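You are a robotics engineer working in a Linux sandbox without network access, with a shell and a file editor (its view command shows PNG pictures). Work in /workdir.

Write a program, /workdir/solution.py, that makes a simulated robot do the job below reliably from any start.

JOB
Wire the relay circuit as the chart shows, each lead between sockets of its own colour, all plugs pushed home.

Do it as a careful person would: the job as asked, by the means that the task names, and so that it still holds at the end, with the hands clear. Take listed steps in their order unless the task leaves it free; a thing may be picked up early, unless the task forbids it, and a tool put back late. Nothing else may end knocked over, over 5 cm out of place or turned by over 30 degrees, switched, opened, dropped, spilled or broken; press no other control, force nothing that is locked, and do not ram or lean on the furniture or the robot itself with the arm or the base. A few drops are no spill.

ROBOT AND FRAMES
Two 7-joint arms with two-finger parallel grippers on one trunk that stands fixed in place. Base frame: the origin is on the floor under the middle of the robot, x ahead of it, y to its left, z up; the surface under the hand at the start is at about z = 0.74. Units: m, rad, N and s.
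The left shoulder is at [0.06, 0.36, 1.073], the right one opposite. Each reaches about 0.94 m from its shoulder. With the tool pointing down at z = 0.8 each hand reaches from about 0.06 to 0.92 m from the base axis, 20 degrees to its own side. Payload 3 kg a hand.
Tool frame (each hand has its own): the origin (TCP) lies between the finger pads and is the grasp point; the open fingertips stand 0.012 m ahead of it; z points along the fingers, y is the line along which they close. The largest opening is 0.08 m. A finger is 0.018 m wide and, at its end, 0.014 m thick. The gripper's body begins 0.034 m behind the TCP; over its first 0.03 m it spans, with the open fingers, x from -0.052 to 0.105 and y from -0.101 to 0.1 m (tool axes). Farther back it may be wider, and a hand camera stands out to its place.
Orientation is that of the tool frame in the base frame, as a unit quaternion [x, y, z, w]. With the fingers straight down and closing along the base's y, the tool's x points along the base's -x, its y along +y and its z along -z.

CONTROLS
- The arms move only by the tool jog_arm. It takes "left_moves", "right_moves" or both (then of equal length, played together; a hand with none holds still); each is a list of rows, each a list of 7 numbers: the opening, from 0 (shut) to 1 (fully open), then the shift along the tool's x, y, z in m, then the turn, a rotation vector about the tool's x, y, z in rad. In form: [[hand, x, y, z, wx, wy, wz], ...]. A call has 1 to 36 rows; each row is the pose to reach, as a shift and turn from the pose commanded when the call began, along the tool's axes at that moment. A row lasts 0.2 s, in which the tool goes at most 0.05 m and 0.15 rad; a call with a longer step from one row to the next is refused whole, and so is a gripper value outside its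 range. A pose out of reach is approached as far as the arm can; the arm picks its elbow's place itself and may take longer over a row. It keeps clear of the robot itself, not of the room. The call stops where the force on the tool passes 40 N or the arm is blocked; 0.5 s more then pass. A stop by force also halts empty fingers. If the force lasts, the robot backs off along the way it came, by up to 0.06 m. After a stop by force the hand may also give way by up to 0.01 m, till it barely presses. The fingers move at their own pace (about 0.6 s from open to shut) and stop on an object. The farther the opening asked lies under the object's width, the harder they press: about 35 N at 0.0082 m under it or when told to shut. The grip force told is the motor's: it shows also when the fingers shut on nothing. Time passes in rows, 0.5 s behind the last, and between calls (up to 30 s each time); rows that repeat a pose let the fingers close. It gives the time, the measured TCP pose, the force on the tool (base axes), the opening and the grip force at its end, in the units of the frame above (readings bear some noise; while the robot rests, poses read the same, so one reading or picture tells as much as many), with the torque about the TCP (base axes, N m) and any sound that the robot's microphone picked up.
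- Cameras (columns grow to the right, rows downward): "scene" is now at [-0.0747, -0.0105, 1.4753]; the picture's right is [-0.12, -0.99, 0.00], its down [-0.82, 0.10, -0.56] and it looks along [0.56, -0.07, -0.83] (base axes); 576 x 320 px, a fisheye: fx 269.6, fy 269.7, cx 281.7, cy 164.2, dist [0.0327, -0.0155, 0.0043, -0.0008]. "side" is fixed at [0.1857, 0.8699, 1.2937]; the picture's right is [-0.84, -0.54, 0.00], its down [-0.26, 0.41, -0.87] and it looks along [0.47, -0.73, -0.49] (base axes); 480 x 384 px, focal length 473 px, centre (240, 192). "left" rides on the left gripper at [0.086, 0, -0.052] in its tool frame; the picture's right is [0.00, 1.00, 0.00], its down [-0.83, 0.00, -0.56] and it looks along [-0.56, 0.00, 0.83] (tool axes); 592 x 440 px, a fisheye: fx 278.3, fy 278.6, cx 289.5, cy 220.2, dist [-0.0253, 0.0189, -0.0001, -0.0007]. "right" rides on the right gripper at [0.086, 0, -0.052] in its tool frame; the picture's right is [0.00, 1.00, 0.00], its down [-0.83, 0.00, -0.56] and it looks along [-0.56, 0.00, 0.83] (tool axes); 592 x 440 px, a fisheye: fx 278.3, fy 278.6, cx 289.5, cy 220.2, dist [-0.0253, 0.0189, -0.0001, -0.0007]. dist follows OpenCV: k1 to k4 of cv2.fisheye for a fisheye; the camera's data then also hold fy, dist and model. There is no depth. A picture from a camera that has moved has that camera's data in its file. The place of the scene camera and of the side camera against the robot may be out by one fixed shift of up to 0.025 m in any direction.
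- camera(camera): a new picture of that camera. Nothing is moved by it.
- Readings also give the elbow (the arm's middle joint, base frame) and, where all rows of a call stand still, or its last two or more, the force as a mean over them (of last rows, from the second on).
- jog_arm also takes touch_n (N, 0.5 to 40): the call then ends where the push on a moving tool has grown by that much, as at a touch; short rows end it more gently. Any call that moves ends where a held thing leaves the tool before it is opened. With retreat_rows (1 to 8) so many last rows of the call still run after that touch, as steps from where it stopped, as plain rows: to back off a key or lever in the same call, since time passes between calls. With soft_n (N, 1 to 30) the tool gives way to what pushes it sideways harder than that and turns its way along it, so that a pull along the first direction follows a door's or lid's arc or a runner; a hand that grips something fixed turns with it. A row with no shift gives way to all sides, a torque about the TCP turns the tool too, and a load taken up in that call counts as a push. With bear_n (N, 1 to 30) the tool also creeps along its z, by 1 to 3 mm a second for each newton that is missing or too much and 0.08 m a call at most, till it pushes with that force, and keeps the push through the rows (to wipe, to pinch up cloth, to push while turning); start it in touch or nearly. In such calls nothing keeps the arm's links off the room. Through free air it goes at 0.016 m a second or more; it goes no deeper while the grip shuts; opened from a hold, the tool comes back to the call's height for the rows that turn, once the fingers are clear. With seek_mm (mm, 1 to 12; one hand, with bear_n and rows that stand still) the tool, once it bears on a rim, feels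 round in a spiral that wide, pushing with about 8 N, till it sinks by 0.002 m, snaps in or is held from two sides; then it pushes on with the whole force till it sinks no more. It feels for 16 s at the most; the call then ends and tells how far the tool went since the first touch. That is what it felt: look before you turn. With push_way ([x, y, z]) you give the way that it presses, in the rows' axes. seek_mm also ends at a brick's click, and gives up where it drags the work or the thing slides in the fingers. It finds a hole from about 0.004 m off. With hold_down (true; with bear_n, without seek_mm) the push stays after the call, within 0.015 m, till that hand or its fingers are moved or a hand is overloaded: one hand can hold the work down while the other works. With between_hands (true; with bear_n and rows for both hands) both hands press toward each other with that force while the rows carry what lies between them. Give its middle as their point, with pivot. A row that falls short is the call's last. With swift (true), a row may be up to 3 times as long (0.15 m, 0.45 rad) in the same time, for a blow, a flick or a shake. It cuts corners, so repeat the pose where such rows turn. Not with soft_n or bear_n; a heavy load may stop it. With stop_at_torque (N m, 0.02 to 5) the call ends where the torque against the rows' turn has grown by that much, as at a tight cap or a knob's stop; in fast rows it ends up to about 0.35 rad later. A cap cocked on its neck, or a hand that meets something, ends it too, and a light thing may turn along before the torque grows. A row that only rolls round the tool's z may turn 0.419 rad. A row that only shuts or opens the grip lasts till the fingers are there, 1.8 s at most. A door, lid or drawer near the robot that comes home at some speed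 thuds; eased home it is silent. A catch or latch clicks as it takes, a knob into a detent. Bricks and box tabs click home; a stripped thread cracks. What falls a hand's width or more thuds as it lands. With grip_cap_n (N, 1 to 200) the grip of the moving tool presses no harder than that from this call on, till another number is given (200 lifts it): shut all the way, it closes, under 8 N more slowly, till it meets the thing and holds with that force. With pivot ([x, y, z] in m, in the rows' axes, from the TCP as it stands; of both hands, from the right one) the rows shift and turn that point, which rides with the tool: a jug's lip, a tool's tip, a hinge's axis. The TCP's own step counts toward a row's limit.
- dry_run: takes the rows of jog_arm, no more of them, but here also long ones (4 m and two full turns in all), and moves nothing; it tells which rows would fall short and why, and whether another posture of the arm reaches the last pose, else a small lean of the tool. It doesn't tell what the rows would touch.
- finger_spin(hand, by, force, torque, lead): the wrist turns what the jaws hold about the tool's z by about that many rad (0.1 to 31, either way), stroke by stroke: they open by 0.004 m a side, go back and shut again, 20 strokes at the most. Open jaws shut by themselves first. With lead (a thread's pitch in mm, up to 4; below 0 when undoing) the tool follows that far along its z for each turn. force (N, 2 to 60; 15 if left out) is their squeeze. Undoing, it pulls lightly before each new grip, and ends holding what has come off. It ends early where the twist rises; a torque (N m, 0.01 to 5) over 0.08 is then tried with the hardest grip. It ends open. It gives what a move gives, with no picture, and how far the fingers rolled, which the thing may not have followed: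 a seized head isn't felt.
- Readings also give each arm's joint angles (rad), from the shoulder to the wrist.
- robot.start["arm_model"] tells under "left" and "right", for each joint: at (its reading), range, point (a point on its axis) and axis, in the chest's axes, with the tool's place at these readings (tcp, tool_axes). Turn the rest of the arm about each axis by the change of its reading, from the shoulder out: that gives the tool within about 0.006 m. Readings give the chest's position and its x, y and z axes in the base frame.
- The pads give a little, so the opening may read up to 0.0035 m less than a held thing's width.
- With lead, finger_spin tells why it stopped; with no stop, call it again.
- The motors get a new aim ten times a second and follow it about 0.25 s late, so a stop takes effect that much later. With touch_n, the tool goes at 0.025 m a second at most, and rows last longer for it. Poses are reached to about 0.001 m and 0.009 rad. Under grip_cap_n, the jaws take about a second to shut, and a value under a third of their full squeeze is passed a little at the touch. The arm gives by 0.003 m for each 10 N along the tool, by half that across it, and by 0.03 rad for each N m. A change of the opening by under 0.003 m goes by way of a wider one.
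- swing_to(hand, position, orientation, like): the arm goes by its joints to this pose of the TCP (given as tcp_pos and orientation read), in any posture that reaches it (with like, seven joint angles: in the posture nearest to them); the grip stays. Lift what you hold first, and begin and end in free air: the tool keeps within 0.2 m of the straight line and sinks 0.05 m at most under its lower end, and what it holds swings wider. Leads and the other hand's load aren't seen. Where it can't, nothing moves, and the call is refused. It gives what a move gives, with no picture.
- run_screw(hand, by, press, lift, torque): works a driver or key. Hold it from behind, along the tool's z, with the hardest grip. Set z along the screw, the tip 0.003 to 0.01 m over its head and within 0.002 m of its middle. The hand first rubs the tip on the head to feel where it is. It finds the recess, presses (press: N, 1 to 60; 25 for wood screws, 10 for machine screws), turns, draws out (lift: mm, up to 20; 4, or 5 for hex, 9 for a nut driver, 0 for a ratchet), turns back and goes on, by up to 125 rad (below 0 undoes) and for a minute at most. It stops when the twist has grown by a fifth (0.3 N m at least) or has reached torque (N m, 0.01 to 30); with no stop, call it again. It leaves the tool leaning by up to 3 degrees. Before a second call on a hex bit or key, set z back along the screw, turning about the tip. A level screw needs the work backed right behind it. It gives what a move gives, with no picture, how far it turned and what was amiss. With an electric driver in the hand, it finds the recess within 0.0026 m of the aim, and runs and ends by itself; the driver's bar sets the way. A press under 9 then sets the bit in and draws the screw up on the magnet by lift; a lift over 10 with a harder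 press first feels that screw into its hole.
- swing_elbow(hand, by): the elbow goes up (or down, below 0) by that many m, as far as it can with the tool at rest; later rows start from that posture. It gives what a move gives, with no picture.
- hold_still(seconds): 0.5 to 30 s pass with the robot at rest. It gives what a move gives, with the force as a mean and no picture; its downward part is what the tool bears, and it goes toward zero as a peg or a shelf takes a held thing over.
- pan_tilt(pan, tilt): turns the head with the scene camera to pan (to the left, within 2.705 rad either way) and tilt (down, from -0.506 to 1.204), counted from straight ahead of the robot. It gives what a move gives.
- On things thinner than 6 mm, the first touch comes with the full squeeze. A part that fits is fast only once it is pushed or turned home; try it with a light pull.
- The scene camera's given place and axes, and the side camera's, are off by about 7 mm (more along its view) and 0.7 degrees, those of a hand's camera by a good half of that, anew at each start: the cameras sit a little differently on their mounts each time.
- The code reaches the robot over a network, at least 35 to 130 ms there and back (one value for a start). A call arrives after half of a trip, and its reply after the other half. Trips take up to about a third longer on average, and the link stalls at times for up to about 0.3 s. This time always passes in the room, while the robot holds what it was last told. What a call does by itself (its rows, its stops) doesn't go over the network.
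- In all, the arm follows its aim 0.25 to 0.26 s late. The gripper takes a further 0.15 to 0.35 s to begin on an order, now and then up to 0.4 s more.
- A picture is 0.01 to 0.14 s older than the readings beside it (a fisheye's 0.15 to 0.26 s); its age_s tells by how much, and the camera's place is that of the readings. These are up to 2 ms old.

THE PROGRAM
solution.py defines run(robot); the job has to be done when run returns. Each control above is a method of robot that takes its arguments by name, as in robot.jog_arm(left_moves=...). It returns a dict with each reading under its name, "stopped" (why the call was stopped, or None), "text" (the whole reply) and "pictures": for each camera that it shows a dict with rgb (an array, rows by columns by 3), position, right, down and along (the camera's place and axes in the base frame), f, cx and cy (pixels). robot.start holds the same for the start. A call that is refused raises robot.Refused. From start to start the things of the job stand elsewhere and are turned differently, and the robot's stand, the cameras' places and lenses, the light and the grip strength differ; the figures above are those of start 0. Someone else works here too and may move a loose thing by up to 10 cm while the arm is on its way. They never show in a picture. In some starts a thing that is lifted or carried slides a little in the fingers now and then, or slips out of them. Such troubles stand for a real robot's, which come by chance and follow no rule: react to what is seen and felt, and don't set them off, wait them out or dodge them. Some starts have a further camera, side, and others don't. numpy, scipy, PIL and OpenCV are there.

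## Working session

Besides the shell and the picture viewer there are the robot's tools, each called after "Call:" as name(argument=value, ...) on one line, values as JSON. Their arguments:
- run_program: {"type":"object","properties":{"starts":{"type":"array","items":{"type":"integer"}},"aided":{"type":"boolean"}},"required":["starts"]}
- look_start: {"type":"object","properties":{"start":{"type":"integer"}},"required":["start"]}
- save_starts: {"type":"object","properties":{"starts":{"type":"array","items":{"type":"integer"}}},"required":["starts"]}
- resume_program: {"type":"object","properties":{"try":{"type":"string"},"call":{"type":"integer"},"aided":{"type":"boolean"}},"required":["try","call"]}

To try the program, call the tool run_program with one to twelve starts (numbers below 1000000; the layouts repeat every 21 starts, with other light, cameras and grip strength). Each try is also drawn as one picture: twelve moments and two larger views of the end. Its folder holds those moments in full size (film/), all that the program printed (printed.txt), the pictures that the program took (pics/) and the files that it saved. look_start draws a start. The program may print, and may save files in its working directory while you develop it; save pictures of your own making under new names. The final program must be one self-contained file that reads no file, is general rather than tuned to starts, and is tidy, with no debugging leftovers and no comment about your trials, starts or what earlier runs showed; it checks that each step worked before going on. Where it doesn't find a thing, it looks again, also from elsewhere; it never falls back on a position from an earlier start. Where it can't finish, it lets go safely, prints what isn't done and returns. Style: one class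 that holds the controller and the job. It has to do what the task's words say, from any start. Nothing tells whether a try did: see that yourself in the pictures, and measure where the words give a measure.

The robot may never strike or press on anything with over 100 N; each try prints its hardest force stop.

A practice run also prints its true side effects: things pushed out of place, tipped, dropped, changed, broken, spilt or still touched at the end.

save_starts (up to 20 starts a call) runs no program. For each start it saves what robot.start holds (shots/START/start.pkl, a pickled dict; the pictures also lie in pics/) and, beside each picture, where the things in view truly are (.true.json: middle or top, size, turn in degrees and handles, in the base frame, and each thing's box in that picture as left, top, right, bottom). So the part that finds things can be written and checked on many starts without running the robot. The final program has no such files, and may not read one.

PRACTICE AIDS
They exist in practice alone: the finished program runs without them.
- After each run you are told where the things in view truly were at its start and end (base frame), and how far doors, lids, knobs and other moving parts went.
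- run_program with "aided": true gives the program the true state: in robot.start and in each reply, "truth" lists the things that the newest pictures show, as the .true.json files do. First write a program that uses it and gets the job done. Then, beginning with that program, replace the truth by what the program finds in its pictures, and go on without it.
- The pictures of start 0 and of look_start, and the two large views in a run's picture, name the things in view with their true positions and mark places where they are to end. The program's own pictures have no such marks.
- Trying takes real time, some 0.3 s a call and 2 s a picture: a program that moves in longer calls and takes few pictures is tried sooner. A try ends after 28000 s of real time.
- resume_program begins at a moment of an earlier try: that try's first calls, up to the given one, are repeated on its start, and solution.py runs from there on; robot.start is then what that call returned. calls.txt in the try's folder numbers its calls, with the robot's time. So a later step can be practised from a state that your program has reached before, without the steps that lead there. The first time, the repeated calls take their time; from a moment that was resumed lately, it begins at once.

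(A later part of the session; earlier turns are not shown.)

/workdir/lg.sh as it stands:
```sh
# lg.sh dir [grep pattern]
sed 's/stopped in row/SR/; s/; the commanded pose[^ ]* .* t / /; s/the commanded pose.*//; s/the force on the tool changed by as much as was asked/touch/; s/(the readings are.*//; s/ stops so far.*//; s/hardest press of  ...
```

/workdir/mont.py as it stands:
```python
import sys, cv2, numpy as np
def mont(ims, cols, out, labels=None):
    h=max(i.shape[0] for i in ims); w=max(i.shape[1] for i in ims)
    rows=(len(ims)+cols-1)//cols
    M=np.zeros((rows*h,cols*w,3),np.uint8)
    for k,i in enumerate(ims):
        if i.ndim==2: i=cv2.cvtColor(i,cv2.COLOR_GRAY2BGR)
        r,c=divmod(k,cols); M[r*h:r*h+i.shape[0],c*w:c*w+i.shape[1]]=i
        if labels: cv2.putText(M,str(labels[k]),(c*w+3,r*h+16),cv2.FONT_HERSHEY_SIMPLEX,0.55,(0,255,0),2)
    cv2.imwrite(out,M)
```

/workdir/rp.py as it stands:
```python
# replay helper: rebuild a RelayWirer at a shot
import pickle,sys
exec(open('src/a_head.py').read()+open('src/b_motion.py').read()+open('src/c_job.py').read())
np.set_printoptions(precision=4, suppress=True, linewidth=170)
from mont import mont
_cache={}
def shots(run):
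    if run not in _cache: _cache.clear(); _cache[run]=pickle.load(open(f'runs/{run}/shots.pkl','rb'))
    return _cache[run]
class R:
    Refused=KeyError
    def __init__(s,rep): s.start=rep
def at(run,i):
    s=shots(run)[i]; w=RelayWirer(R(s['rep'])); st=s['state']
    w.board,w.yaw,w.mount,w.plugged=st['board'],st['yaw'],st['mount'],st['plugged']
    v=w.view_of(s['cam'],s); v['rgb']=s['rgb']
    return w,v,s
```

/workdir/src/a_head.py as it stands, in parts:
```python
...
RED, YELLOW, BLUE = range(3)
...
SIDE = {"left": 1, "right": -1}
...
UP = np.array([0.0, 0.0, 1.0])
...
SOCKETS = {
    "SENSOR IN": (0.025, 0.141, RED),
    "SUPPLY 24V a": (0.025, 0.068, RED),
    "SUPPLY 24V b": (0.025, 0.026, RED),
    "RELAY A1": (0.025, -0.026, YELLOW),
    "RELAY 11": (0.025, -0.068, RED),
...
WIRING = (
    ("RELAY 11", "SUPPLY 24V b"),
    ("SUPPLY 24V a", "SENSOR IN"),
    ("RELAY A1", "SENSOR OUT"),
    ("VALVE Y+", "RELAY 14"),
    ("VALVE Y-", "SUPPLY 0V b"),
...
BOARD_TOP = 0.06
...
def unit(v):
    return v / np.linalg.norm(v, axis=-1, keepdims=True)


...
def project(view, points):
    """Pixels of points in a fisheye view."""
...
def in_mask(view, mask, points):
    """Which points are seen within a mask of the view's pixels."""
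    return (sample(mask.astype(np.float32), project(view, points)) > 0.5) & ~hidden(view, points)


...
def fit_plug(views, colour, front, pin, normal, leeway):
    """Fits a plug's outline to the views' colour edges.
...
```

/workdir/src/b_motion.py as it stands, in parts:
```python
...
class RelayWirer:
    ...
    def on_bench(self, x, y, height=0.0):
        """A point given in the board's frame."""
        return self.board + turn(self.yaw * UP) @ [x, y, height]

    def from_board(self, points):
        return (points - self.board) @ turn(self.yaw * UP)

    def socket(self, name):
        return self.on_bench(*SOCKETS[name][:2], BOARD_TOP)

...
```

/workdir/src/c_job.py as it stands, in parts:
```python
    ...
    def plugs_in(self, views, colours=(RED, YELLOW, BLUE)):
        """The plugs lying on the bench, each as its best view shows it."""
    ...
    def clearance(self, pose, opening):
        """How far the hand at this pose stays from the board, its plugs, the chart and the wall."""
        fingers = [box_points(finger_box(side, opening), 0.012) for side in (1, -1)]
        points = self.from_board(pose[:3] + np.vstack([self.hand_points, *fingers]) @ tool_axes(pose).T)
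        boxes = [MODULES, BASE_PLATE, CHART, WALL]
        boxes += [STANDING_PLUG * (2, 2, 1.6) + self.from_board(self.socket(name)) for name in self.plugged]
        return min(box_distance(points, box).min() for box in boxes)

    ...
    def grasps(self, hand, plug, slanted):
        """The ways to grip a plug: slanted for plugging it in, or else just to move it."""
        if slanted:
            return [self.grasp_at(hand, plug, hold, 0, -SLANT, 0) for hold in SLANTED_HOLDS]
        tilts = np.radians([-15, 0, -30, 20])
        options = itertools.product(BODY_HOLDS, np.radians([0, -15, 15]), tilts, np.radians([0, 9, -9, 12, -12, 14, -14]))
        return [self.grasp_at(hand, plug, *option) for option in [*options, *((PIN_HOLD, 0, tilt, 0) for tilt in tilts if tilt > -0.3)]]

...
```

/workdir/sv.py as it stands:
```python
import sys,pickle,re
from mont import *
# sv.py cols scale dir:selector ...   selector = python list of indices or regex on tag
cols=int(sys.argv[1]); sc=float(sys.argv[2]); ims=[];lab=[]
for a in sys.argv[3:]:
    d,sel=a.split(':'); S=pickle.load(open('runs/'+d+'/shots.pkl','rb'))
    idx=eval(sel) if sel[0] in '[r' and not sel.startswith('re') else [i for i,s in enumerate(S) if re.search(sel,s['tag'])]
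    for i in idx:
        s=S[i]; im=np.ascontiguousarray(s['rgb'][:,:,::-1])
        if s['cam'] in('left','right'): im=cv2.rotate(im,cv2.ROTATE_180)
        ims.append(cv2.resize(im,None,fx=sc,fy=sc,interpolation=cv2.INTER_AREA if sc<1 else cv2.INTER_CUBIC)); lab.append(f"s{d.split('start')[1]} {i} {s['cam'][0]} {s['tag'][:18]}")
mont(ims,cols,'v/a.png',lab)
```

View /workdir/v/a.png

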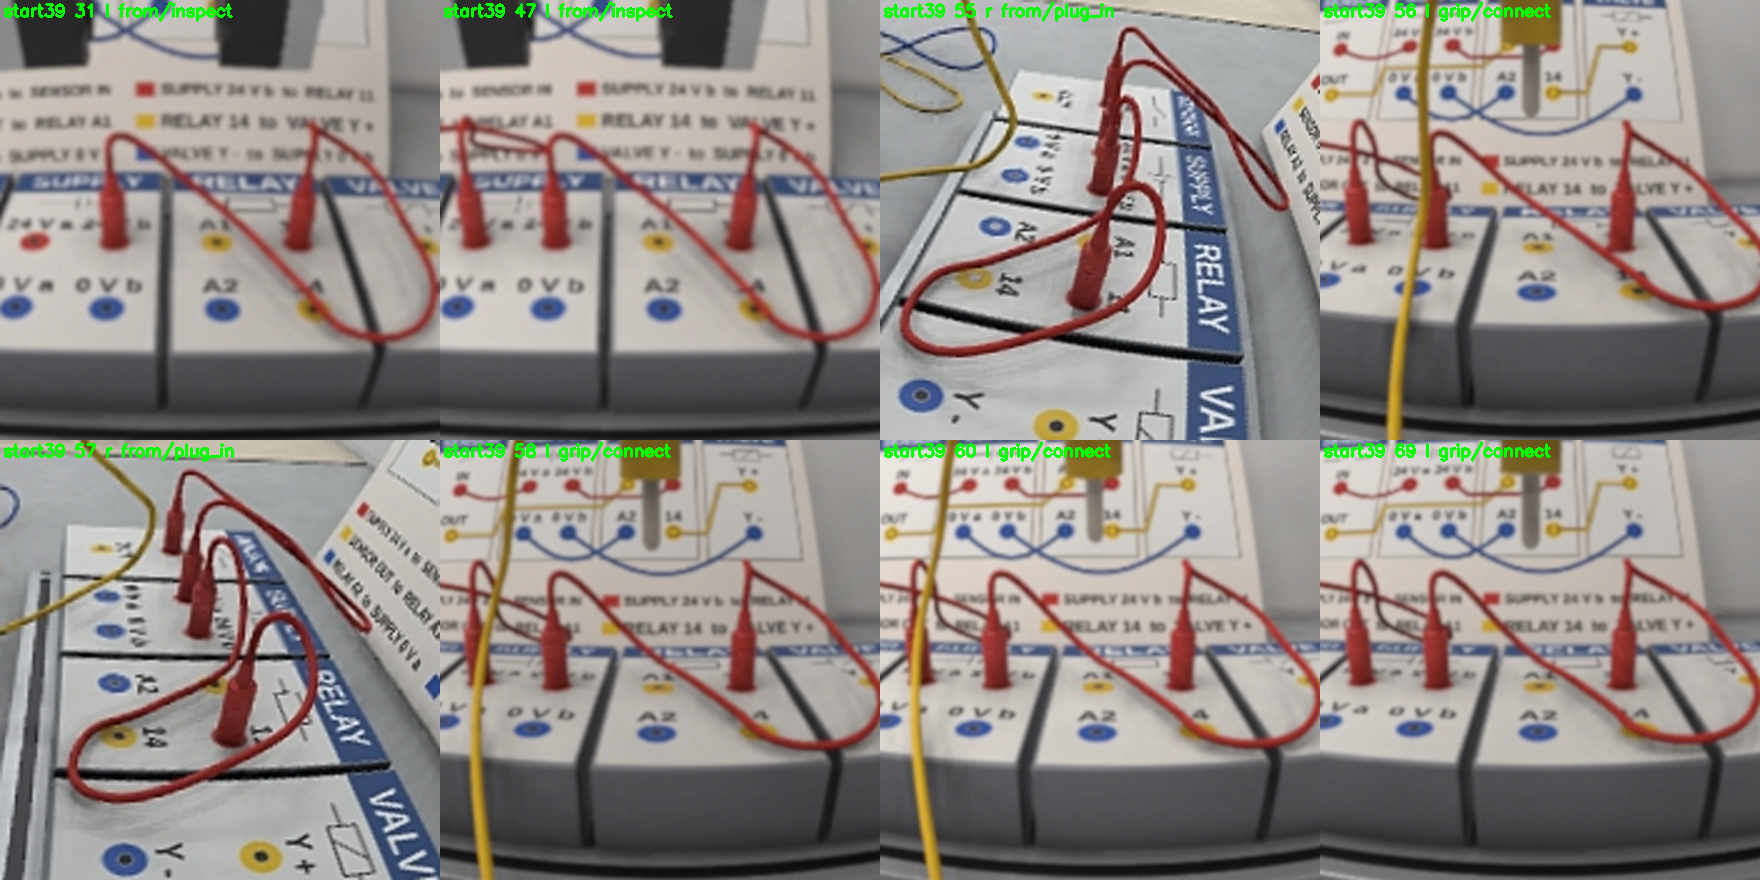

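```bash
cd /workdir && cat > slack.py <<'EOF'
from rp import *
import glob
k=int(sys.argv[1]); ims=[];lab=[]
for d in sorted(sum([glob.glob(f'runs/{r}_start*') for r in sys.argv[2:]],[])):
    run=d[5:]; S=shots(run)
    idx=[i for i,s in enumerate(S) if s['tag'].endswith('inspect') and len(s['state']['plugged'])==2*k]
    if not idx: continue
    w,v,s=at(run,idx[0]); p=w.on_bench(0.01,0,0.08)
    u=project(v,p).round().astype(int)
    im=np.ascontiguousarray(v['rgb'][u[1]-85:u[1]+85,u[0]-160:u[0]+160,::-1])
    ims.append(cv2.rotate(cv2.resize(im,None,fx=1.4,fy=1.4,interpolation=cv2.INTER_CUBIC),cv2.ROTATE_180)); lab.append(run)
mont(ims,4,'v/a.png',lab)
EOF
python3 slack.py 3 013 016
python3 - <<'EOF'
import glob,re
order=["11","24Vb","24Va","IN","A1","OUT","Y+","14","Y-","0Vb","A2","0Va"]
for f in sorted(glob.glob('/workdir/runs/01[136]_start*/log.txt')):
    n=0; out=[]
    for l in open(f):
        if l.startswith('DEPTH'):
            if 'snap' in l: n+=1
            else: out.append((order[n%12],round(1000*float(l.split(']')[0].split()[-1]),1)))
        if ' unplug ' in l and 'pop' in l: n-=1
    if out: print(f[14:-8],out[:8],len(out))
EOF
```

```text
011_start0 [('A2', 0.6)] 1
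011_start14 [('14', 4.3), ('A2', 3.6)] 2
011_start2 [('A2', 2.8), ('A2', 3.4), ('A2', 2.4), ('A2', 3.3), ('A2', 1.2), ('A2', 2.0), ('A2', 3.0), ('A2', 2.4)] 22
011_start3 [('OUT', 5.0)] 1
011_start6 [('0Va', 3.4), ('0Va', 3.6), ('0Va', 2.1), ('A2', 3.5), ('A2', 1.5), ('A2', 5.2), ('A2', 3.3), ('A2', 3.9)] 9
013_start1 [('A2', 2.6), ('A2', 3.3)] 2
013_start14 [('Y+', 3.7)] 1
013_start5 [('Y-', 3.7), ('0Va', 5.5)] 2
016_start30 [('A1', 8.4)] 1
016_start33 [('A2', 3.2), ('A2', 3.2), ('A2', 2.5), ('A2', 1.8)] 4
016_start34 [('14', 1.8), ('14', 2.2)] 2
016_start36 [('0Va', 7.2), ('0Va', 12.5)] 2
016_start37 [('Y-', 2.3)] 1
016_start38 [('IN', 6.0), ('0Va', 4.0)] 2
016_start39 [('A1', 1.6), ('A1', 1.8), ('A1', 1.6), ('A1', 2.7), ('A1', 1.7), ('A1', 3.3), ('A1', 2.9), ('A1', 3.5)] 18
```

View /workdir/v/a.png

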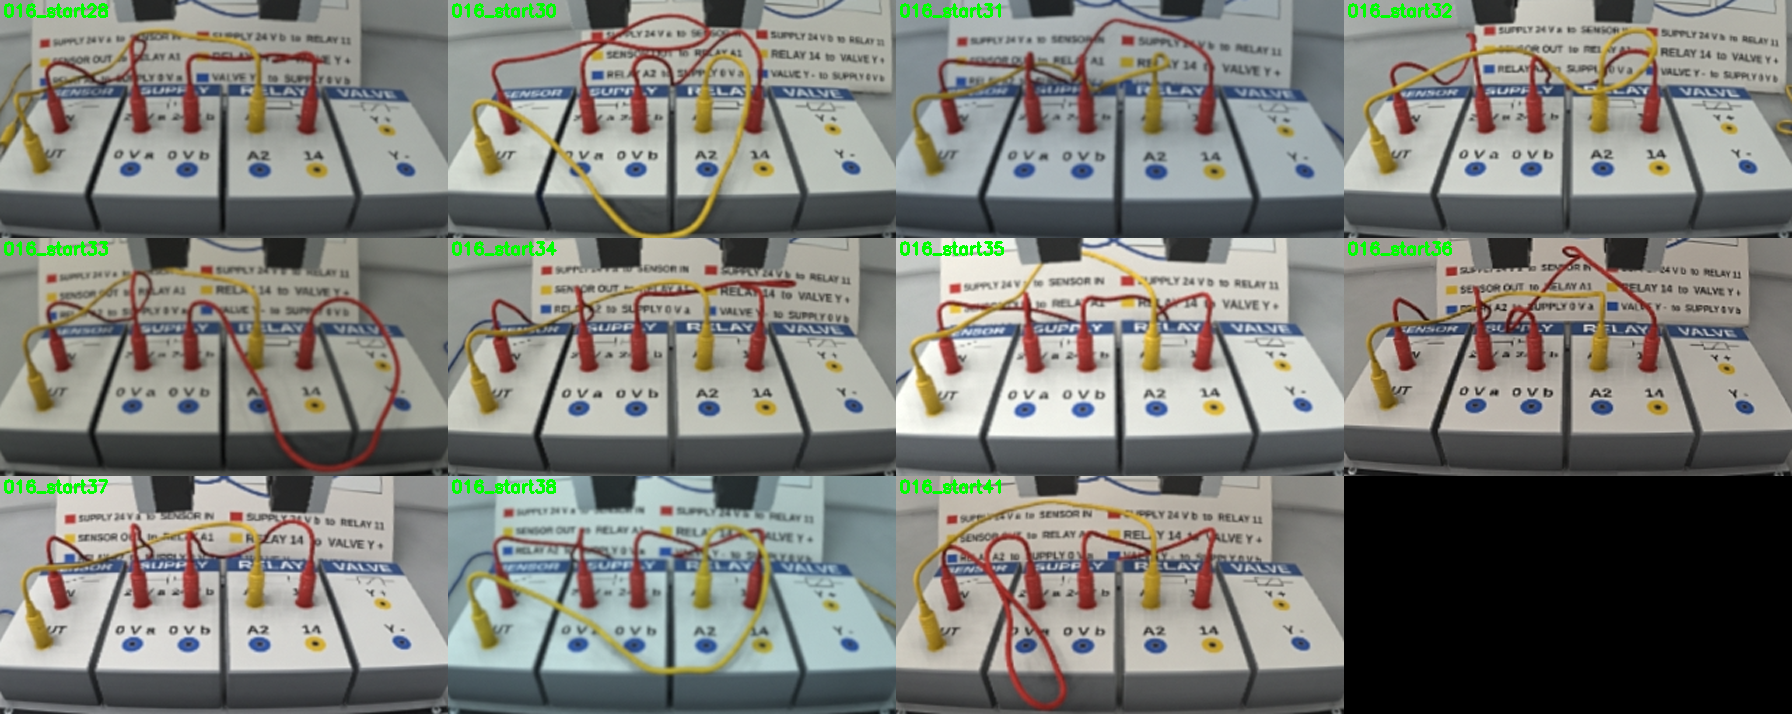

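```bash
cd /workdir && cat > slack2.py <<'EOF'
from rp import *
import glob,re
order=[n for e in WIRING for n in e]
rows=[]
for d in sorted(sum([glob.glob(f'runs/{r}_start*') for r in sys.argv[1:]],[])):
    run=d[5:]; S=shots(run); log=open(d+'/log.txt').read()
    var=re.search(r'DRAPE (\d)',log); var=var[1] if var else '0'
    out=[]; prev=None
    for k in range(1,6):
        idx=[i for i,s in enumerate(S) if s['tag'] in('look_from/inspect','look_from/wire') and len(s['state']['plugged'])==2*k]
        if not idx: break
        hands=[[h for h in SIDE if s['state']['held'][h] is not None] for s in S[:idx[0]] if s['tag'].startswith('measure_grip') and len(s['state']['plugged'])>=2*k-2]
        hh=[s for s in S[:idx[0]] if s['tag'].startswith('measure_grip') and len(s['state']['plugged'])==2*k-2][-1]['cam'][0]
        w,v,s=at(run,idx[0]); v['screens']=[]; c=SOCKETS[WIRING[k-1][0]][2]
        g=np.array([w.on_bench(x,y,BOARD_TOP) for x in np.arange(-0.10,-0.004,0.001) for y in np.arange(-0.2,0.12,0.001)])
        far=np.min([np.linalg.norm(g-w.socket(n),axis=1) for n in SOCKETS],axis=0)>0.012
        a=np.array([in_mask(v,v['masks'][cc],g[far]).sum() for cc in range(3)])
        out.append(f"{hh}{hands[-1][0][0]}:{a[c]-(prev[c] if prev is not None else 0):4d}"); prev=a
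    print(run.ljust(12),'V'+var,' | '.join(out))
EOF
python3 slack2.py 013 016
```

```text
013_start0   V0 ll:   0 | ll:   0 | ll:1122 | lr: 136 | lr: 314
013_start1   V0 lr:   0 | rl:   0 | ll:-176 | rr: 475 | rr: 324
013_start14  V1 lr:   0 | rl:   0 | ll:   0 | lr: 149 | lr: 319
013_start19  V0 rr:   0 | rl:   0 | ll:   0 | rr: 141 | rr:1948
013_start2   V1 ll: 408 | rl:-408 | ll:   0 | lr: 147 | rr: 324
013_start3   V1 lr:1109 | rl:  -4 | ll:  19 | rr:-193 | rl: 307
013_start4   V0 rr:   0 | rl:   0 | ll:1157 | rr: 168 | rr:1849
013_start5   V1 lr:  34 | rl: -34 | ll:1136 | rr: 543 | rr:1826
013_start6   V0 rr:  88 | rr: -88 | lr:   0 | rr: 470 | rr:1955
013_start8   V1 lr: 360 | rl:-360 | lr:   0 | rr: 478 | rr: 321
016_start28  V0 lr:   0 | rl:   0 | ll:   0 | rr: 147 | rr: 305
016_start30  V0 rr:   0 | rr:   0 | lr:1133 | rr: 244 | rr: 306
016_start31  V0 rr:   0 | rl:   0 | rl:   0 | rr: 140 | rr:   3
016_start32  V0 rr:   0 | rr:   0 | rl:   0
016_start33  V0 ll: 627 | ll:  24 | ll:-202 | lr: 144 | ll:1963
016_start34  V0 lr: 370 | rl:-370 | lr:   0 | rr: 686 | rr: 554
016_start35  V0 ll:   0 | rl:   0 | ll:   0 | rr:1012 | lr: 312
016_start36  V0 ll:   0 | ll:   0 | ll:   0 | lr: 148 | lr: 312
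016_start37  V0 lr:   0 | ll:   0 | ll:   0 | lr: 414 | rl: 306
016_start38  V0 rr:   0 | rl:   0 | lr: 805 | rr: 595 | rr:1675
016_start39  V0 ll: 534 | rl:  -7
016_start41  V0 lr:   0 | rl:1046 | lr:   0 | rr: 472 | rr:1883
```

```bash
cd /workdir && sh lg.sh runs/016_start32 . 150 | awk '/CONNECTED 6/{f=1} f' | grep -v "swing\|settle\|look_from t\|dry:" | sed 's/ F\[[^]]*\]//g; s/^   //; s/ q\[[^]]*\]//g' | cut -c1-125
```

```text
CONNECTED 6
[267] shot 55 left look_from/stage
[268] shot 56 right look_from/stage
[270] shot 57 left look_from/stage
[271] shot 58 right look_from/stage
[273] look_closely t=489.3 R11 [0.728, -0.4033, 0.8218] op49.6 elb-0.37  
[274] shot 59 right look_closely/take
[275] pick t=491.2 R3 [0.7304, -0.403, 0.778] op26.2 elb-0.37  
[277] lower t=494.1 R8 [0.7281, -0.4026, 0.7527] op26.2 elb-0.37  
[278] grip t=497.6 R1 [0.7282, -0.4026, 0.7526] op12.2 elb-0.37  
[279] pick t=498.8 R3 [0.728, -0.4024, 0.8128] op0.0 elb-0.37  
VALVE Y+ to RELAY 14: a plug slipped out of the right hand
[280] grip t=499.9 R1 [0.7281, -0.4023, 0.8131] op20.8 elb-0.37  
[283] shot 60 left look_from/stage
[284] shot 61 right look_from/stage
[286] shot 62 left look_from/stage
[287] shot 63 right look_from/stage
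[289] look_closely t=513.0 R11 [0.7345, -0.4002, 0.8215] op50.1 elb-0.37  
[290] shot 64 right look_closely/take
VALVE Y+ to RELAY 14: a plug can't be gripped where it was seen
[293] shot 65 left look_from/stage
[294] shot 66 right look_from/stage
[296] shot 67 left look_from/stage
[297] shot 68 right look_from/stage
[299] look_closely t=527.2 R12 [0.7224, -0.3704, 0.8239] op50.1 elb-0.38  
[300] shot 69 right look_closely/take
[301] pick t=529.1 R3 [0.7233, -0.3728, 0.7782] op21.2 elb-0.38  
[302] lower t=530.8 R13 [0.7235, -0.3733, 0.7626] op21.2 elb-0.39 SR 6: touch; 
[303] pick t=531.7 R1 [0.7243, -0.3698, 0.7793] op21.2 elb-0.39  
VALVE Y+ to RELAY 14: the fingers met something above the bench
[306] shot 70 left look_from/stage
[307] shot 71 right look_from/stage
[309] shot 72 left look_from/stage
[310] shot 73 right look_from/stage
[312] look_closely t=545.4 R11 [0.7352, -0.401, 0.8219] op49.8 elb-0.38  
[313] shot 74 right look_closely/take
VALVE Y+ to RELAY 14: a plug can't be gripped where it was seen
[316] shot 75 left look_from/stage
[317] shot 76 right look_from/stage
[319] shot 77 left look_from/stage
[320] shot 78 right look_from/stage
[322] look_closely t=558.6 R11 [0.7216, -0.3732, 0.8249] op49.8 elb-0.38  
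[323] shot 79 right look_closely/take
[324] pick t=560.3 R3 [0.7191, -0.3733, 0.7783] op21.0 elb-0.39  
[325] lower t=562.4 R13 [0.7191, -0.3728, 0.7586] op21.0 elb-0.4 SR 8: touch; 
[326] grip t=563.6 R1 [0.7189, -0.3725, 0.7604] op11.7 elb-0.39  
[327] pick t=564.9 R4 [0.7187, -0.373, 0.8177] op11.7 elb-0.39  
[328] lay_out t=568.0 R12 [0.5443, -0.3719, 1.2209] op11.7 elb-0.36  
[329] lay_out t=571.6 R15 [0.2804, -0.2256, 1.2341] op11.7 elb-0.33  
[330] lay_out t=573.1 R5 [0.2803, -0.2243, 1.1799] op11.7 elb-0.33  
[331] set_down t=577.3 R18 [0.3852, -0.0799, 0.7799] op11.7 elb-0.31  
[332] lower t=578.7 R7 [0.3852, -0.0799, 0.7691] op11.7 elb-0.3 SR 4: touch; 
[333] grip t=579.9 R1 [0.3849, -0.0795, 0.7692] op20.9 elb-0.3  
[334] set_down t=580.8 R2 [0.3843, -0.0793, 0.8185] op20.9 elb-0.31  
[337] shot 80 right look_from/take_head
[338] look_closely t=587.7 R12 [0.3856, -0.0757, 0.825] op49.5 elb-0.32  
[339] shot 81 right look_closely/take_head
[340] pick t=589.5 R3 [0.3858, -0.0781, 0.7794] op25.8 elb-0.32  
[341] lower t=592.1 R13 [0.3864, -0.078, 0.7551] op25.8 elb-0.31 SR 10: touch; 
[342] grip t=593.2 R1 [0.3863, -0.078, 0.755] op12.2 elb-0.31  
[343] pick t=594.4 R3 [0.3869, -0.0774, 0.8126] op12.2 elb-0.32  
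[344] plug_in t=600.9 R19 [0.5349, -0.2209, 0.9226] op12.2 elb-0.09  
[346] shot 82 left look_from/plug_in
[347] shot 83 right measure_grip/connect
FIT [0.0098 0.     0.022 ] 44.907239177992146 23
[349] plug_in t=611.1 R6 [0.6607, -0.2195, 0.8596] op12.2 elb-0.06  
[350] push_home t=612.3 R2 [0.6626, -0.2215, 0.8413] op12.2 elb-0.06  
[352] push_home t=617.9 R3 [0.6621, -0.2209, 0.8229] op12.2 elb-0.06 SR 3: it sank and bears again,
DEPTH [ 0.0001 -0.0006 -0.0001] snap
[353] grip t=619.0 R1 [0.6621, -0.2208, 0.8228] op21.4 elb-0.06  
[354] plug_in t=620.2 R3 [0.6273, -0.2214, 0.857] op21.0 elb-0.06  
[355] plug_in t=621.9 R6 [0.5916, -0.2206, 1.0041] op21.0 elb-0.13  
[358] shot 84 right look_from/take_tail
[359] look_closely t=631.1 R11 [0.548, -0.2593, 0.8238] op50.1 elb-0.34  
[360] shot 85 right look_closely/take_tail
[361] pick t=633.3 R3 [0.5452, -0.2602, 0.7801] op26.1 elb-0.3  
[362] lower t=635.9 R14 [0.5443, -0.2609, 0.7545] op26.1 elb-0.36 SR 10: touch; 
[363] grip t=637.0 R1 [0.5443, -0.2609, 0.7545] op11.9 elb-0.36  
[364] pick t=638.4 R4 [0.5464, -0.2611, 0.8147] op11.9 elb-0.36  
[365] set_down t=643.2 R21 [0.4134, -0.2193, 0.7801] op11.9 elb-0.37  
[366] lower t=645.2 R7 [0.4147, -0.2193, 0.7561] op11.9 elb-0.38  
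[367] grip t=646.3 R1 [0.4146, -0.2194, 0.7561] op20.5 elb-0.38  
[368] set_down t=647.3 R2 [0.4153, -0.2209, 0.8048] op20.5 elb-0.37  
[371] shot 86 right look_from/take_tail
[372] look_closely t=653.1 R8 [0.4702, -0.2127, 0.8242] op49.6 elb-0.38  
[373] shot 87 right look_closely/take_tail
[374] pick t=654.9 R3 [0.472, -0.2139, 0.7787] op25.8 elb-0.39  
[376] lower t=657.6 R7 [0.4719, -0.2127, 0.7545] op25.8 elb-0.39  
[377] grip t=658.7 R1 [0.4726, -0.2132, 0.7545] op11.8 elb-0.39  
[378] pick t=660.1 R4 [0.4706, -0.2138, 0.8142] op11.8 elb-0.38  
[379] set_down t=665.0 R21 [0.4162, -0.2186, 0.7796] op11.8 elb-0.38  
[380] lower t=666.9 R7 [0.4177, -0.2184, 0.7561] op11.8 elb-0.39  
[381] grip t=668.1 R1 [0.4176, -0.2184, 0.7562] op21.0 elb-0.38  
[382] set_down t=669.0 R2 [0.4174, -0.2186, 0.8059] op21.0 elb-0.38  
[386] shot 88 right look_from/take_tail
[388] unplug t=679.2 R4 [0.625, -0.2212, 0.8551] op26.0 elb-0.06  
[389] unplug t=681.0 R5 [0.6629, -0.2195, 0.8248] op26.0 elb-0.06  
[391] grip t=682.9 R1 [0.6621, -0.2205, 0.823] op12.1 elb-0.06  
[392] unplug t=685.2 R9 [0.6624, -0.2218, 0.8487] op12.1 elb-0.06  pop
[393] lay_out t=688.9 R12 [0.5481, -0.2214, 1.2225] op12.1 elb-0.19  
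[394] lay_out t=693.1 R14 [0.2867, -0.2223, 1.1891] op12.1 elb-0.13  
[395] lay_out t=694.6 R5 [0.2859, -0.225, 1.133] op12.1 elb-0.13  
[396] set_down t=698.6 R17 [0.3929, -0.08, 0.782] op12.1 elb-0.07  
[397] lower t=700.4 R7 [0.3945, -0.0802, 0.7587] op12.1 elb-0.07 SR 6: touch; 
[398] grip t=701.6 R1 [0.3946, -0.0802, 0.7589] op20.9 elb-0.07  
[399] set_down t=702.6 R2 [0.3935, -0.0796, 0.8092] op20.9 elb-0.08  
VALVE Y+ to RELAY 14: the lead's free plug couldn't be had
[403] shot 89 left look_from/stage
[404] shot 90 right look_from/stage
[406] shot 91 left look_from/stage
[407] shot 92 right look_from/stage
[409] look_closely t=720.6 L20 [0.3398, -0.1966, 0.8231] op49.6 elb0.18  
[410] shot 93 left look_closely/take
[411] pick t=722.6 L3 [0.3397, -0.1933, 0.7803] op25.6 elb0.16  
[413] lower t=725.5 L8 [0.337, -0.1928, 0.7551] op25.6 elb0.16  
[414] grip t=726.7 L1 [0.3368, -0.1927, 0.7551] op11.9 elb0.16  
[415] pick t=727.8 L3 [0.3362, -0.1929, 0.8163] op11.9 elb0.17  
[416] lay_out t=730.7 L11 [0.3279, -0.1774, 1.2203] op11.9 elb0.25  
[417] lay_out t=735.3 L20 [0.2698, 0.3003, 1.2126] op11.9 elb0.44  
[418] lay_out t=736.8 L5 [0.2712, 0.3024, 1.1603] op11.9 elb0.44  
[419] set_down t=740.6 L16 [0.3734, 0.2006, 0.7795] op11.8 elb0.28  
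[420] lower t=742.0 L7 [0.3742, 0.2006, 0.7684] op11.8 elb0.28 SR 4: touch; 
[421] grip t=743.2 L1 [0.3742, 0.2006, 0.7683] op20.9 elb0.28  
[422] set_down t=744.1 L2 [0.3721, 0.2005, 0.8184] op20.9 elb0.31  
[426] shot 94 left look_from/stage
[427] shot 95 right look_from/stage
[429] shot 96 left look_from/stage
[430] shot 97 right look_from/stage
[432] look_closely t=759.7 R24 [0.3466, 0.2031, 0.8258] op49.9 elb-0.16  
[433] shot 98 right look_closely/take
[434] pick t=762.1 R6 [0.3766, 0.2047, 0.7772] op26.0 elb-0.11  
[436] lower t=765.6 R13 [0.377, 0.2041, 0.7546] op26.0 elb-0.1 SR 11: touch; 
[437] grip t=766.8 R1 [0.377, 0.2041, 0.7546] op12.2 elb-0.1  
[438] pick t=767.9 R3 [0.3764, 0.2029, 0.8142] op12.2 elb-0.13  
[439] lay_out t=770.5 R11 [0.3586, 0.1688, 1.1794] op12.1 elb-0.26   right hand out of reach, approa
VALVE Y+ to RELAY 14: the right hand didn't get through: out of reach
[440] set_down t=776.4 R27 [0.4122, -0.222, 0.7769] op11.7 elb-0.27  
[441] lower t=778.1 R6 [0.4126, -0.2205, 0.7597] op11.7 elb-0.26 SR 6: touch; 
[442] grip t=779.3 R1 [0.4117, -0.221, 0.7587] op20.8 elb-0.26  
[443] set_down t=780.2 R2 [0.412, -0.2199, 0.8077] op20.8 elb-0.29  
Not done: VALVE Y+ to RELAY 14
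Not done: VALVE Y- to SUPPLY 0V b
Not done: RELAY A2 to SUPPLY 0V a
plugged 6 real 1475
```

```bash
cd /workdir && sh lg.sh runs/016_start41 . 230 | grep -B9 -A8 "didn't get through" | sed 's/^   //'
```

```text
[157] look_closely t=266.6 L9 [0.5227, 0.3255, 0.8239] F[0.5, -0.26, -1.01] op49.7 elb0.35 q[0.0, 0.3, 0.0, -0.1, 0.7]  
[158] shot 38 left look_closely/take
[159] pick t=268.6 L3 [0.5225, 0.3267, 0.7799] F[-0.3, 0.0, 0.0] op25.5 elb0.35 q[0.0, 0.4, 0.0, -0.1, 0.6]  
[160] lower t=270.8 L8 [0.5235, 0.3276, 0.755] F[0.2, -0.4, -0.3] op25.5 elb0.35 q[0.1, 0.5, 0.0, -0.1, 0.6]  
[161] grip t=276.3 L1 [0.5229, 0.3275, 0.7547] F[-0.13, -0.07, -0.26] op13.2 elb0.35 q[0.1, 0.5, 0.0, -0.1, 0.6]  
[162] pick t=277.5 L3 [0.5228, 0.3277, 0.8142] F[0.0, -0.4, -0.3] op13.2 elb0.35 q[0.0, 0.3, 0.0, -0.1, 0.7]  
[163] lay_out t=280.2 L11 [0.5223, 0.327, 1.2215] F[-1.8, -2.7, 1.2] op12.6 elb0.35 q[0.0, -0.1, 0.0, 0.0, 1.8]  
[164] lay_out t=284.2 L17 [0.2805, 0.0581, 1.2044] F[-0.04, -0.1, -0.05] op12.3 elb0.31 q[0.3, -0.2, 0.6, 0.1, 2.0]  
[165] lay_out t=284.8 L5 [0.2806, 0.0582, 1.2044] F[-0.4, -0.9, -0.8] op12.0 elb0.31 q[0.3, -0.2, 0.6, 0.1, 2.0] SR 1: the force on the tool passed its limit at 40 N 
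SUPPLY 24V a to SENSOR IN: the left hand didn't get through: SR 1: the force on the tool passed its limit at 40 N 
[166] set_down t=289.9 L23 [0.4156, 0.0395, 0.7789] F[-0.3, 0.9, -0.4] op12.0 elb0.28 q[0.2, 0.5, 0.5, -0.1, 0.6]  thud
[167] lower t=292.0 L7 [0.4161, 0.0388, 0.758] F[0.5, -1.0, 1.0] op12.0 elb0.28 q[0.2, 0.6, 0.4, -0.1, 0.6] SR 7: touch; 
[168] grip t=293.2 L1 [0.4161, 0.0388, 0.7581] F[0.04, 0.09, 0.75] op20.8 elb0.28 q[0.2, 0.6, 0.4, -0.1, 0.6]  
[169] set_down t=294.1 L2 [0.4154, 0.0397, 0.8072] F[0.2, -0.2, -0.4] op20.9 elb0.29 q[0.2, 0.4, 0.5, -0.1, 0.7]  
[170] swing t=295.7 L5 [0.4151, 0.0398, 1.0] F[-0.5, 0.4, -0.2] op20.9 elb0.31 q[0.1, -0.0, 0.6, 0.2, 1.1]  
[171] swing t=297.6 L0 [0.52, 0.3707, 1.0403] F[0.5, -0.2, -0.8] op20.9 elb0.36 q[-0.1, -0.1, 0.0, -0.0, 1.3]  
[172] look_from t=299.5 L7 [0.426, 0.2117, 1.0307] F[-0.29, -0.77, 0.17] op20.9 elb0.34 q[0.1, -0.2, 0.2, 0.2, 1.3] R7 [0.425, -0.2698, 1.0321] F[-0.19, 0.24, -0.35] op21.0 elb-0.36 q[0.2, -0.3, 0.0, 0.1, 1.3]  
[173] shot 39 left look_from/stage
```

```bash
cd /workdir && python3 sv.py 4 0.8 "016_start32:[59,64,69,80,84,86,88,98]" "016_start41:[38,39,40,41]"
```

```text
(no output)
```

View /workdir/v/a.png

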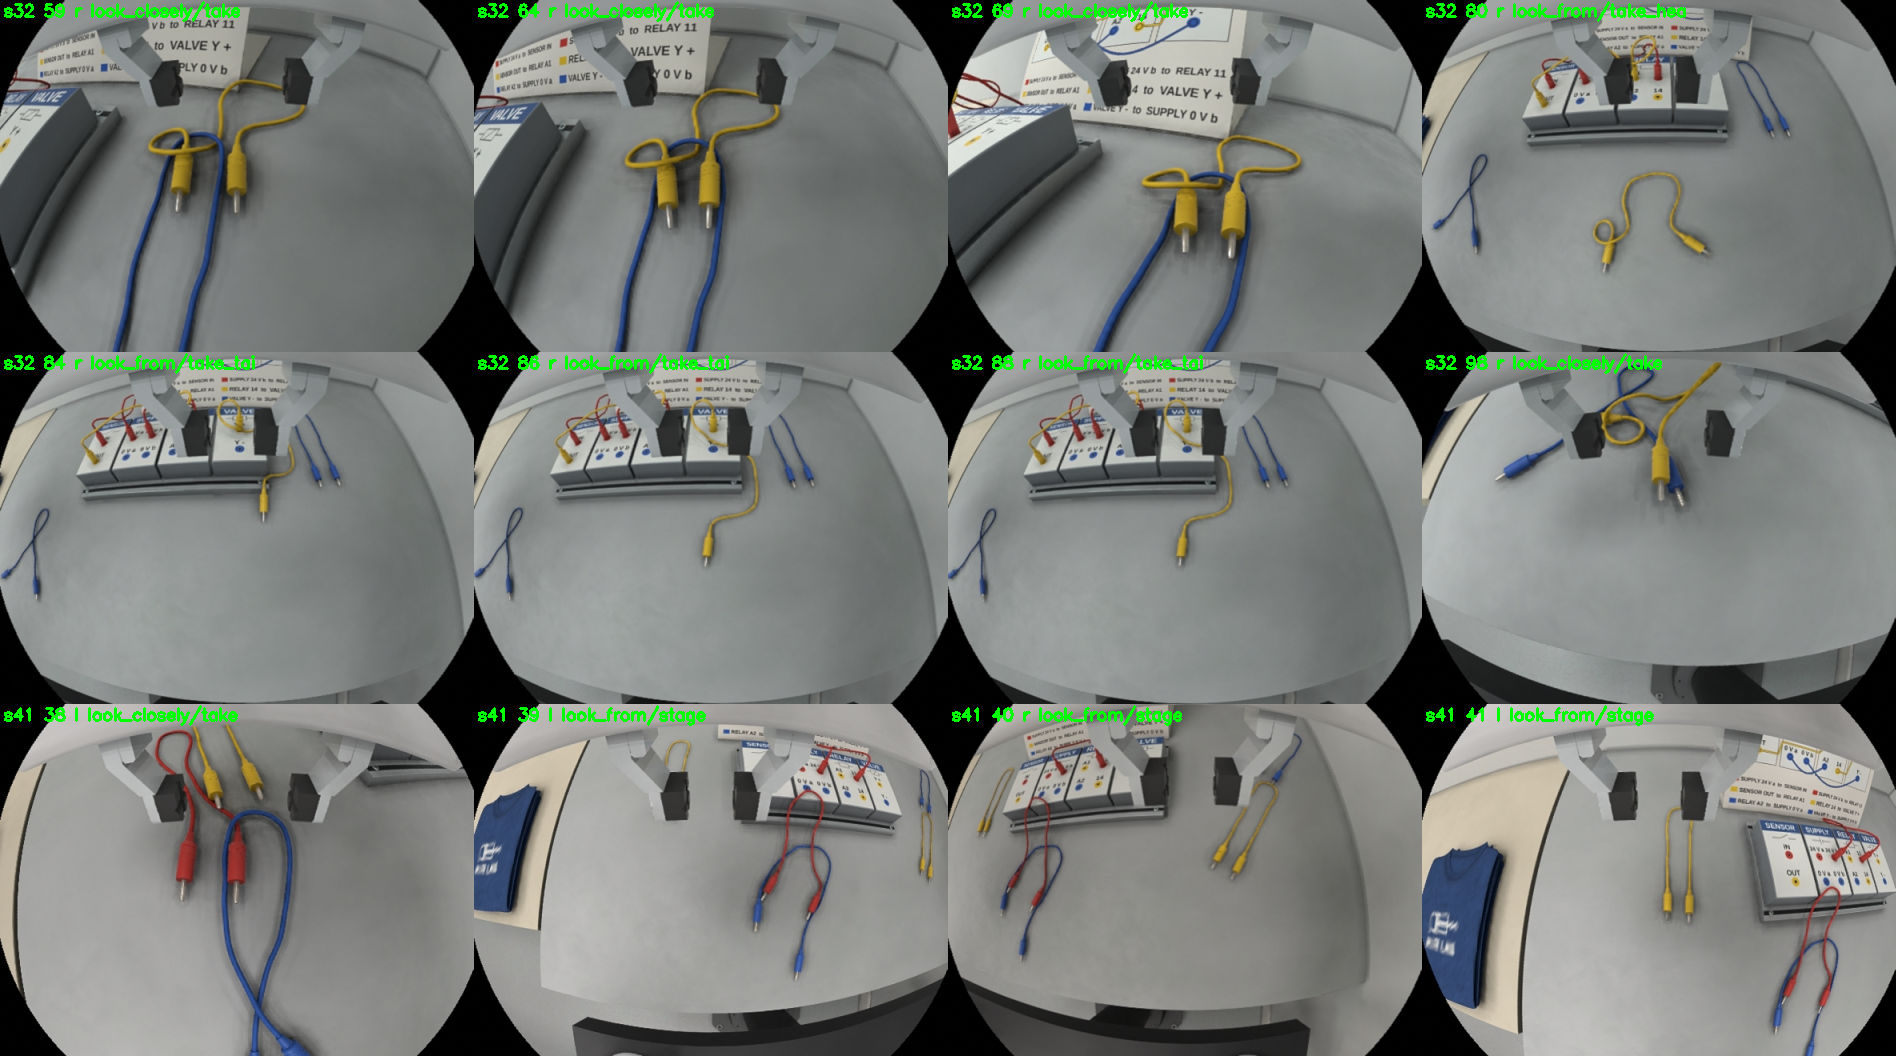

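```bash
cd /workdir && sh lg.sh runs/016_start32 . 200 | awk '/CONNECTED 6/{f=1} f' | grep -E "dry:|shot (64|74|84|86|88) "| head -20; cat > x.py <<'EOF'
from rp import *
for i,sl in ((64,False),(84,True),(86,True),(88,True)):
    w,v,s=at('016_start32',i)
    for p in w.plugs_in([v],[YELLOW]):
        print(i,w.from_board(p.front),np.degrees(np.arctan2(-p.pin[1],-p.pin[0])).round(),round(p.score,2),[ (round(max(w.clearance(g.pose,g.hold.opening) for g in w.grasps(h,p,sl)),4)) for h in SIDE])
w,v,s=at('016_start28',0) if 0 else (0,0,0)
EOF
python3 x.py; sh lg.sh runs/016_start28 . 150 | grep -B4 "can't be gripped"; sh lg.sh runs/016_start33 . 150 | grep -B6 "didn't close" | sed 's/ q\[[^]]*\]//g'
```

```text
   [290] shot 64 right look_closely/take
   [313] shot 74 right look_closely/take
   [358] shot 84 right look_from/take_tail
   [371] shot 86 right look_from/take_tail
   [386] shot 88 right look_from/take_tail
   dry: right hand would fall short: row 2 (row 2: the arm would meet the other arm; short by 0.02 m and 0.017 rad; another posture of the arm reaches the las
64 [ 0.0651 -0.3249  0.0059] 9.0 1.0 [np.float64(0.0454), np.float64(0.0454)]
64 [ 0.0601 -0.2975  0.0059] 17.0 0.94 [np.float64(0.0352), np.float64(0.0352)]
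84 [-0.1128 -0.1793  0.0059] -5.0 0.99 [np.float64(-0.0273), np.float64(-0.0273)]
86 [-0.1883 -0.1322  0.0059] -6.0 1.0 [np.float64(-0.0004), np.float64(-0.0004)]
88 [-0.1893 -0.1308  0.0059] -8.0 1.0 [np.float64(0.0002), np.float64(0.0002)]
   dry: right hand would fall short: row 4, 5, 6 (row 4: the arm is stretched; short by 0.152 m and 0.105 rad; no clear posture reaches the last pose 
   [300] swing t=583.1 R2 [0.5192, -0.4292, 1.039] F[-0.2, -0.3, -0.1] op21.5 elb-0.37 q[-0.1, -0.1, -0.0, -0.0, 1.3]  
   [301] look_closely t=586.5 L13 [0.7325, 0.2588, 0.8232] F[0.14, 0.08, -0.15] op49.7 elb0.33 q[0.1, 0.7, 0.0, -0.0, 0.7]  
   [302] shot 67 left look_closely/take
VALVE Y+ to RELAY 14: a plug can't be gripped where it was seen
   [307] shot 61 right look_from/take_tail
   [308] look_closely t=561.4 R11 [0.5327, -0.1271, 0.8236] F[0.05, 0.25, -0.38] op49.9 elb-0.31  
   [309] shot 62 right look_closely/take_tail
   [310] pick t=563.5 R3 [0.5374, -0.1249, 0.7809] F[0.0, 0.0, 0.1] op11.7 elb-0.3  
   [311] lower t=566.0 R14 [0.5378, -0.1253, 0.7557] F[-0.2, -0.1, -0.8] op12.7 elb-0.29 SR 10: touch; 
   [312] grip t=567.0 R1 [0.5379, -0.1254, 0.7557] F[-0.12, -0.22, -0.13] op11.7 elb-0.29  
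VALVE Y+ to RELAY 14: the fingers didn't close on the plug
--
   [318] shot 63 right look_from/take_tail
   [319] look_closely t=579.0 R11 [0.5336, -0.1262, 0.8241] F[0.09, 0.17, -0.37] op49.9 elb-0.31  
   [320] shot 64 right look_closely/take_tail
   [321] pick t=581.6 R3 [0.5373, -0.1256, 0.7784] F[0.2, 0.3, 0.3] op12.1 elb-0.3  
   [322] lower t=584.1 R13 [0.5379, -0.1252, 0.7551] F[-0.3, -0.2, -0.5] op12.5 elb-0.29 SR 10: touch; 
   [323] grip t=585.1 R1 [0.5379, -0.1252, 0.7551] F[-0.03, -0.06, -0.25] op11.7 elb-0.29  
VALVE Y+ to RELAY 14: the fingers didn't close on the plug
--
   [329] shot 65 right look_from/take_tail
   [330] look_closely t=598.3 R11 [0.5347, -0.1257, 0.8241] F[0.26, -0.15, -0.34] op49.7 elb-0.31  
   [331] shot 66 right look_closely/take_tail
   [332] pick t=601.4 R3 [0.5385, -0.1249, 0.7795] F[-0.1, -0.2, 0.5] op11.7 elb-0.3  
   [333] lower t=604.3 R14 [0.5381, -0.1258, 0.7546] F[0.4, -0.5, 0.1] op12.7 elb-0.29 SR 12: touch; 
   [334] grip t=605.3 R1 [0.5381, -0.1258, 0.7546] F[0.19, -0.19, 0.32] op11.9 elb-0.29  
VALVE Y+ to RELAY 14: the fingers didn't close on the plug
```

```bash
cd /workdir && cat > x.py <<'EOF'
from rp import *
for run,i,c,h in (('016_start32',64,YELLOW,'right'),('016_start32',74,YELLOW,'right'),('016_start28',67,YELLOW,'left'),('016_start33',62,YELLOW,'right')):
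    w,v,s=at(run,i)
    for p in w.plugs_in([v],[c]):
        front,pin,n=fit_plug([v],p.colour,p.front,p.pin,UP,np.array([0.004,0.004,0.001,0.2,0.05]))
        q=p._replace(front=front,pin=unit(pin*(1,1,0)))
        G=sorted([g for g in w.grasps(h,q,False) if w.clearance(g.pose,g.hold.opening)>=0.0025],key=lambda g:g.cost)
        print(run,i,p.front,front,pin,n,len(G),G[0].pose if G else None,G[0].hold if G else None)
EOF
python3 x.py;  python3 sv.py 3 1 "016_start33:[61,62,64]" "016_start28:[67]" "016_start32:[63,74]"; grep -n "" runs/016_start32/calls.txt | awk -F: '$1>305 && $1<322'| tr '\n' ';'
```

```text
016_start32 64 [ 0.7108 -0.4042  0.7465] [ 0.7088 -0.4047  0.7508] [-0.9842 -0.1637  0.0675] [32] 128 [ 0.7305 -0.4011  0.752   0.1648  0.      0.    ] Hold(back=0.022, opening=0.021)
016_start32 64 [ 0.7058 -0.3769  0.7465] [ 0.7046 -0.3779  0.7461] [-0.9422 -0.2914 -0.1655] [28] 78 [ 0.7256 -0.3714  0.7544  0.3     0.3491  0.    ] Hold(back=0.022, opening=0.021)
016_start32 74 [ 0.7096 -0.4056  0.7465] [ 0.71   -0.4064  0.7486] [-0.981  -0.1907  0.0357] [31] 128 [ 0.7316 -0.4022  0.752   0.192   0.      0.    ] Hold(back=0.022, opening=0.021)
016_start32 74 [ 0.7087 -0.3775  0.7465] [ 0.7048 -0.3778  0.7473] [-0.9452 -0.288  -0.1536] [26] 78 [ 0.7191 -0.3735  0.7544  0.2958  0.3491  0.    ] Hold(back=0.015, opening=0.026)
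016_start28 67 [0.7129 0.2176 0.7465] [0.7145 0.2173 0.7446] [-0.9927 -0.1115  0.0462] [33] 18 [ 0.7291  0.2216  0.7574  0.1119  0.     -0.2094] Hold(back=0.015, opening=0.026)
016_start28 67 [0.7081 0.2539 0.7465] [0.7096 0.2553 0.7459] [-0.9877 -0.1339  0.081 ] [34] 49 [0.7314 0.2582 0.752  0.3966 0.     0.    ] Hold(back=0.022, opening=0.021)
016_start33 62 [ 0.5461 -0.1263  0.7465] [ 0.5486 -0.1256  0.7446] [-0.9998  0.0199 -0.0031] [32] 1 [ 0.5371 -0.1254  0.7544 -0.0199  0.3491  0.    ] Hold(back=-0.0115, opening=0.012)
306:306 491.2 s jog_arm;307:307 491.9 s jog_arm;308:308 494.1 s jog_arm;309:309 497.6 s jog_arm;310:310 498.8 s jog_arm;311:311 499.9 s jog_arm;312:312 502.5 s jog_arm;313:313 504.4 s jog_arm;314:314 504.5 s camera;315:315 504.6 s camera;316:316 506.6 s jog_arm;317:317 506.6 s camera;318:318 506.7 s camera;319:319 510.2 s jog_arm;320:320 510.2 s dry_run;321:321 513.0 s jog_arm;
```

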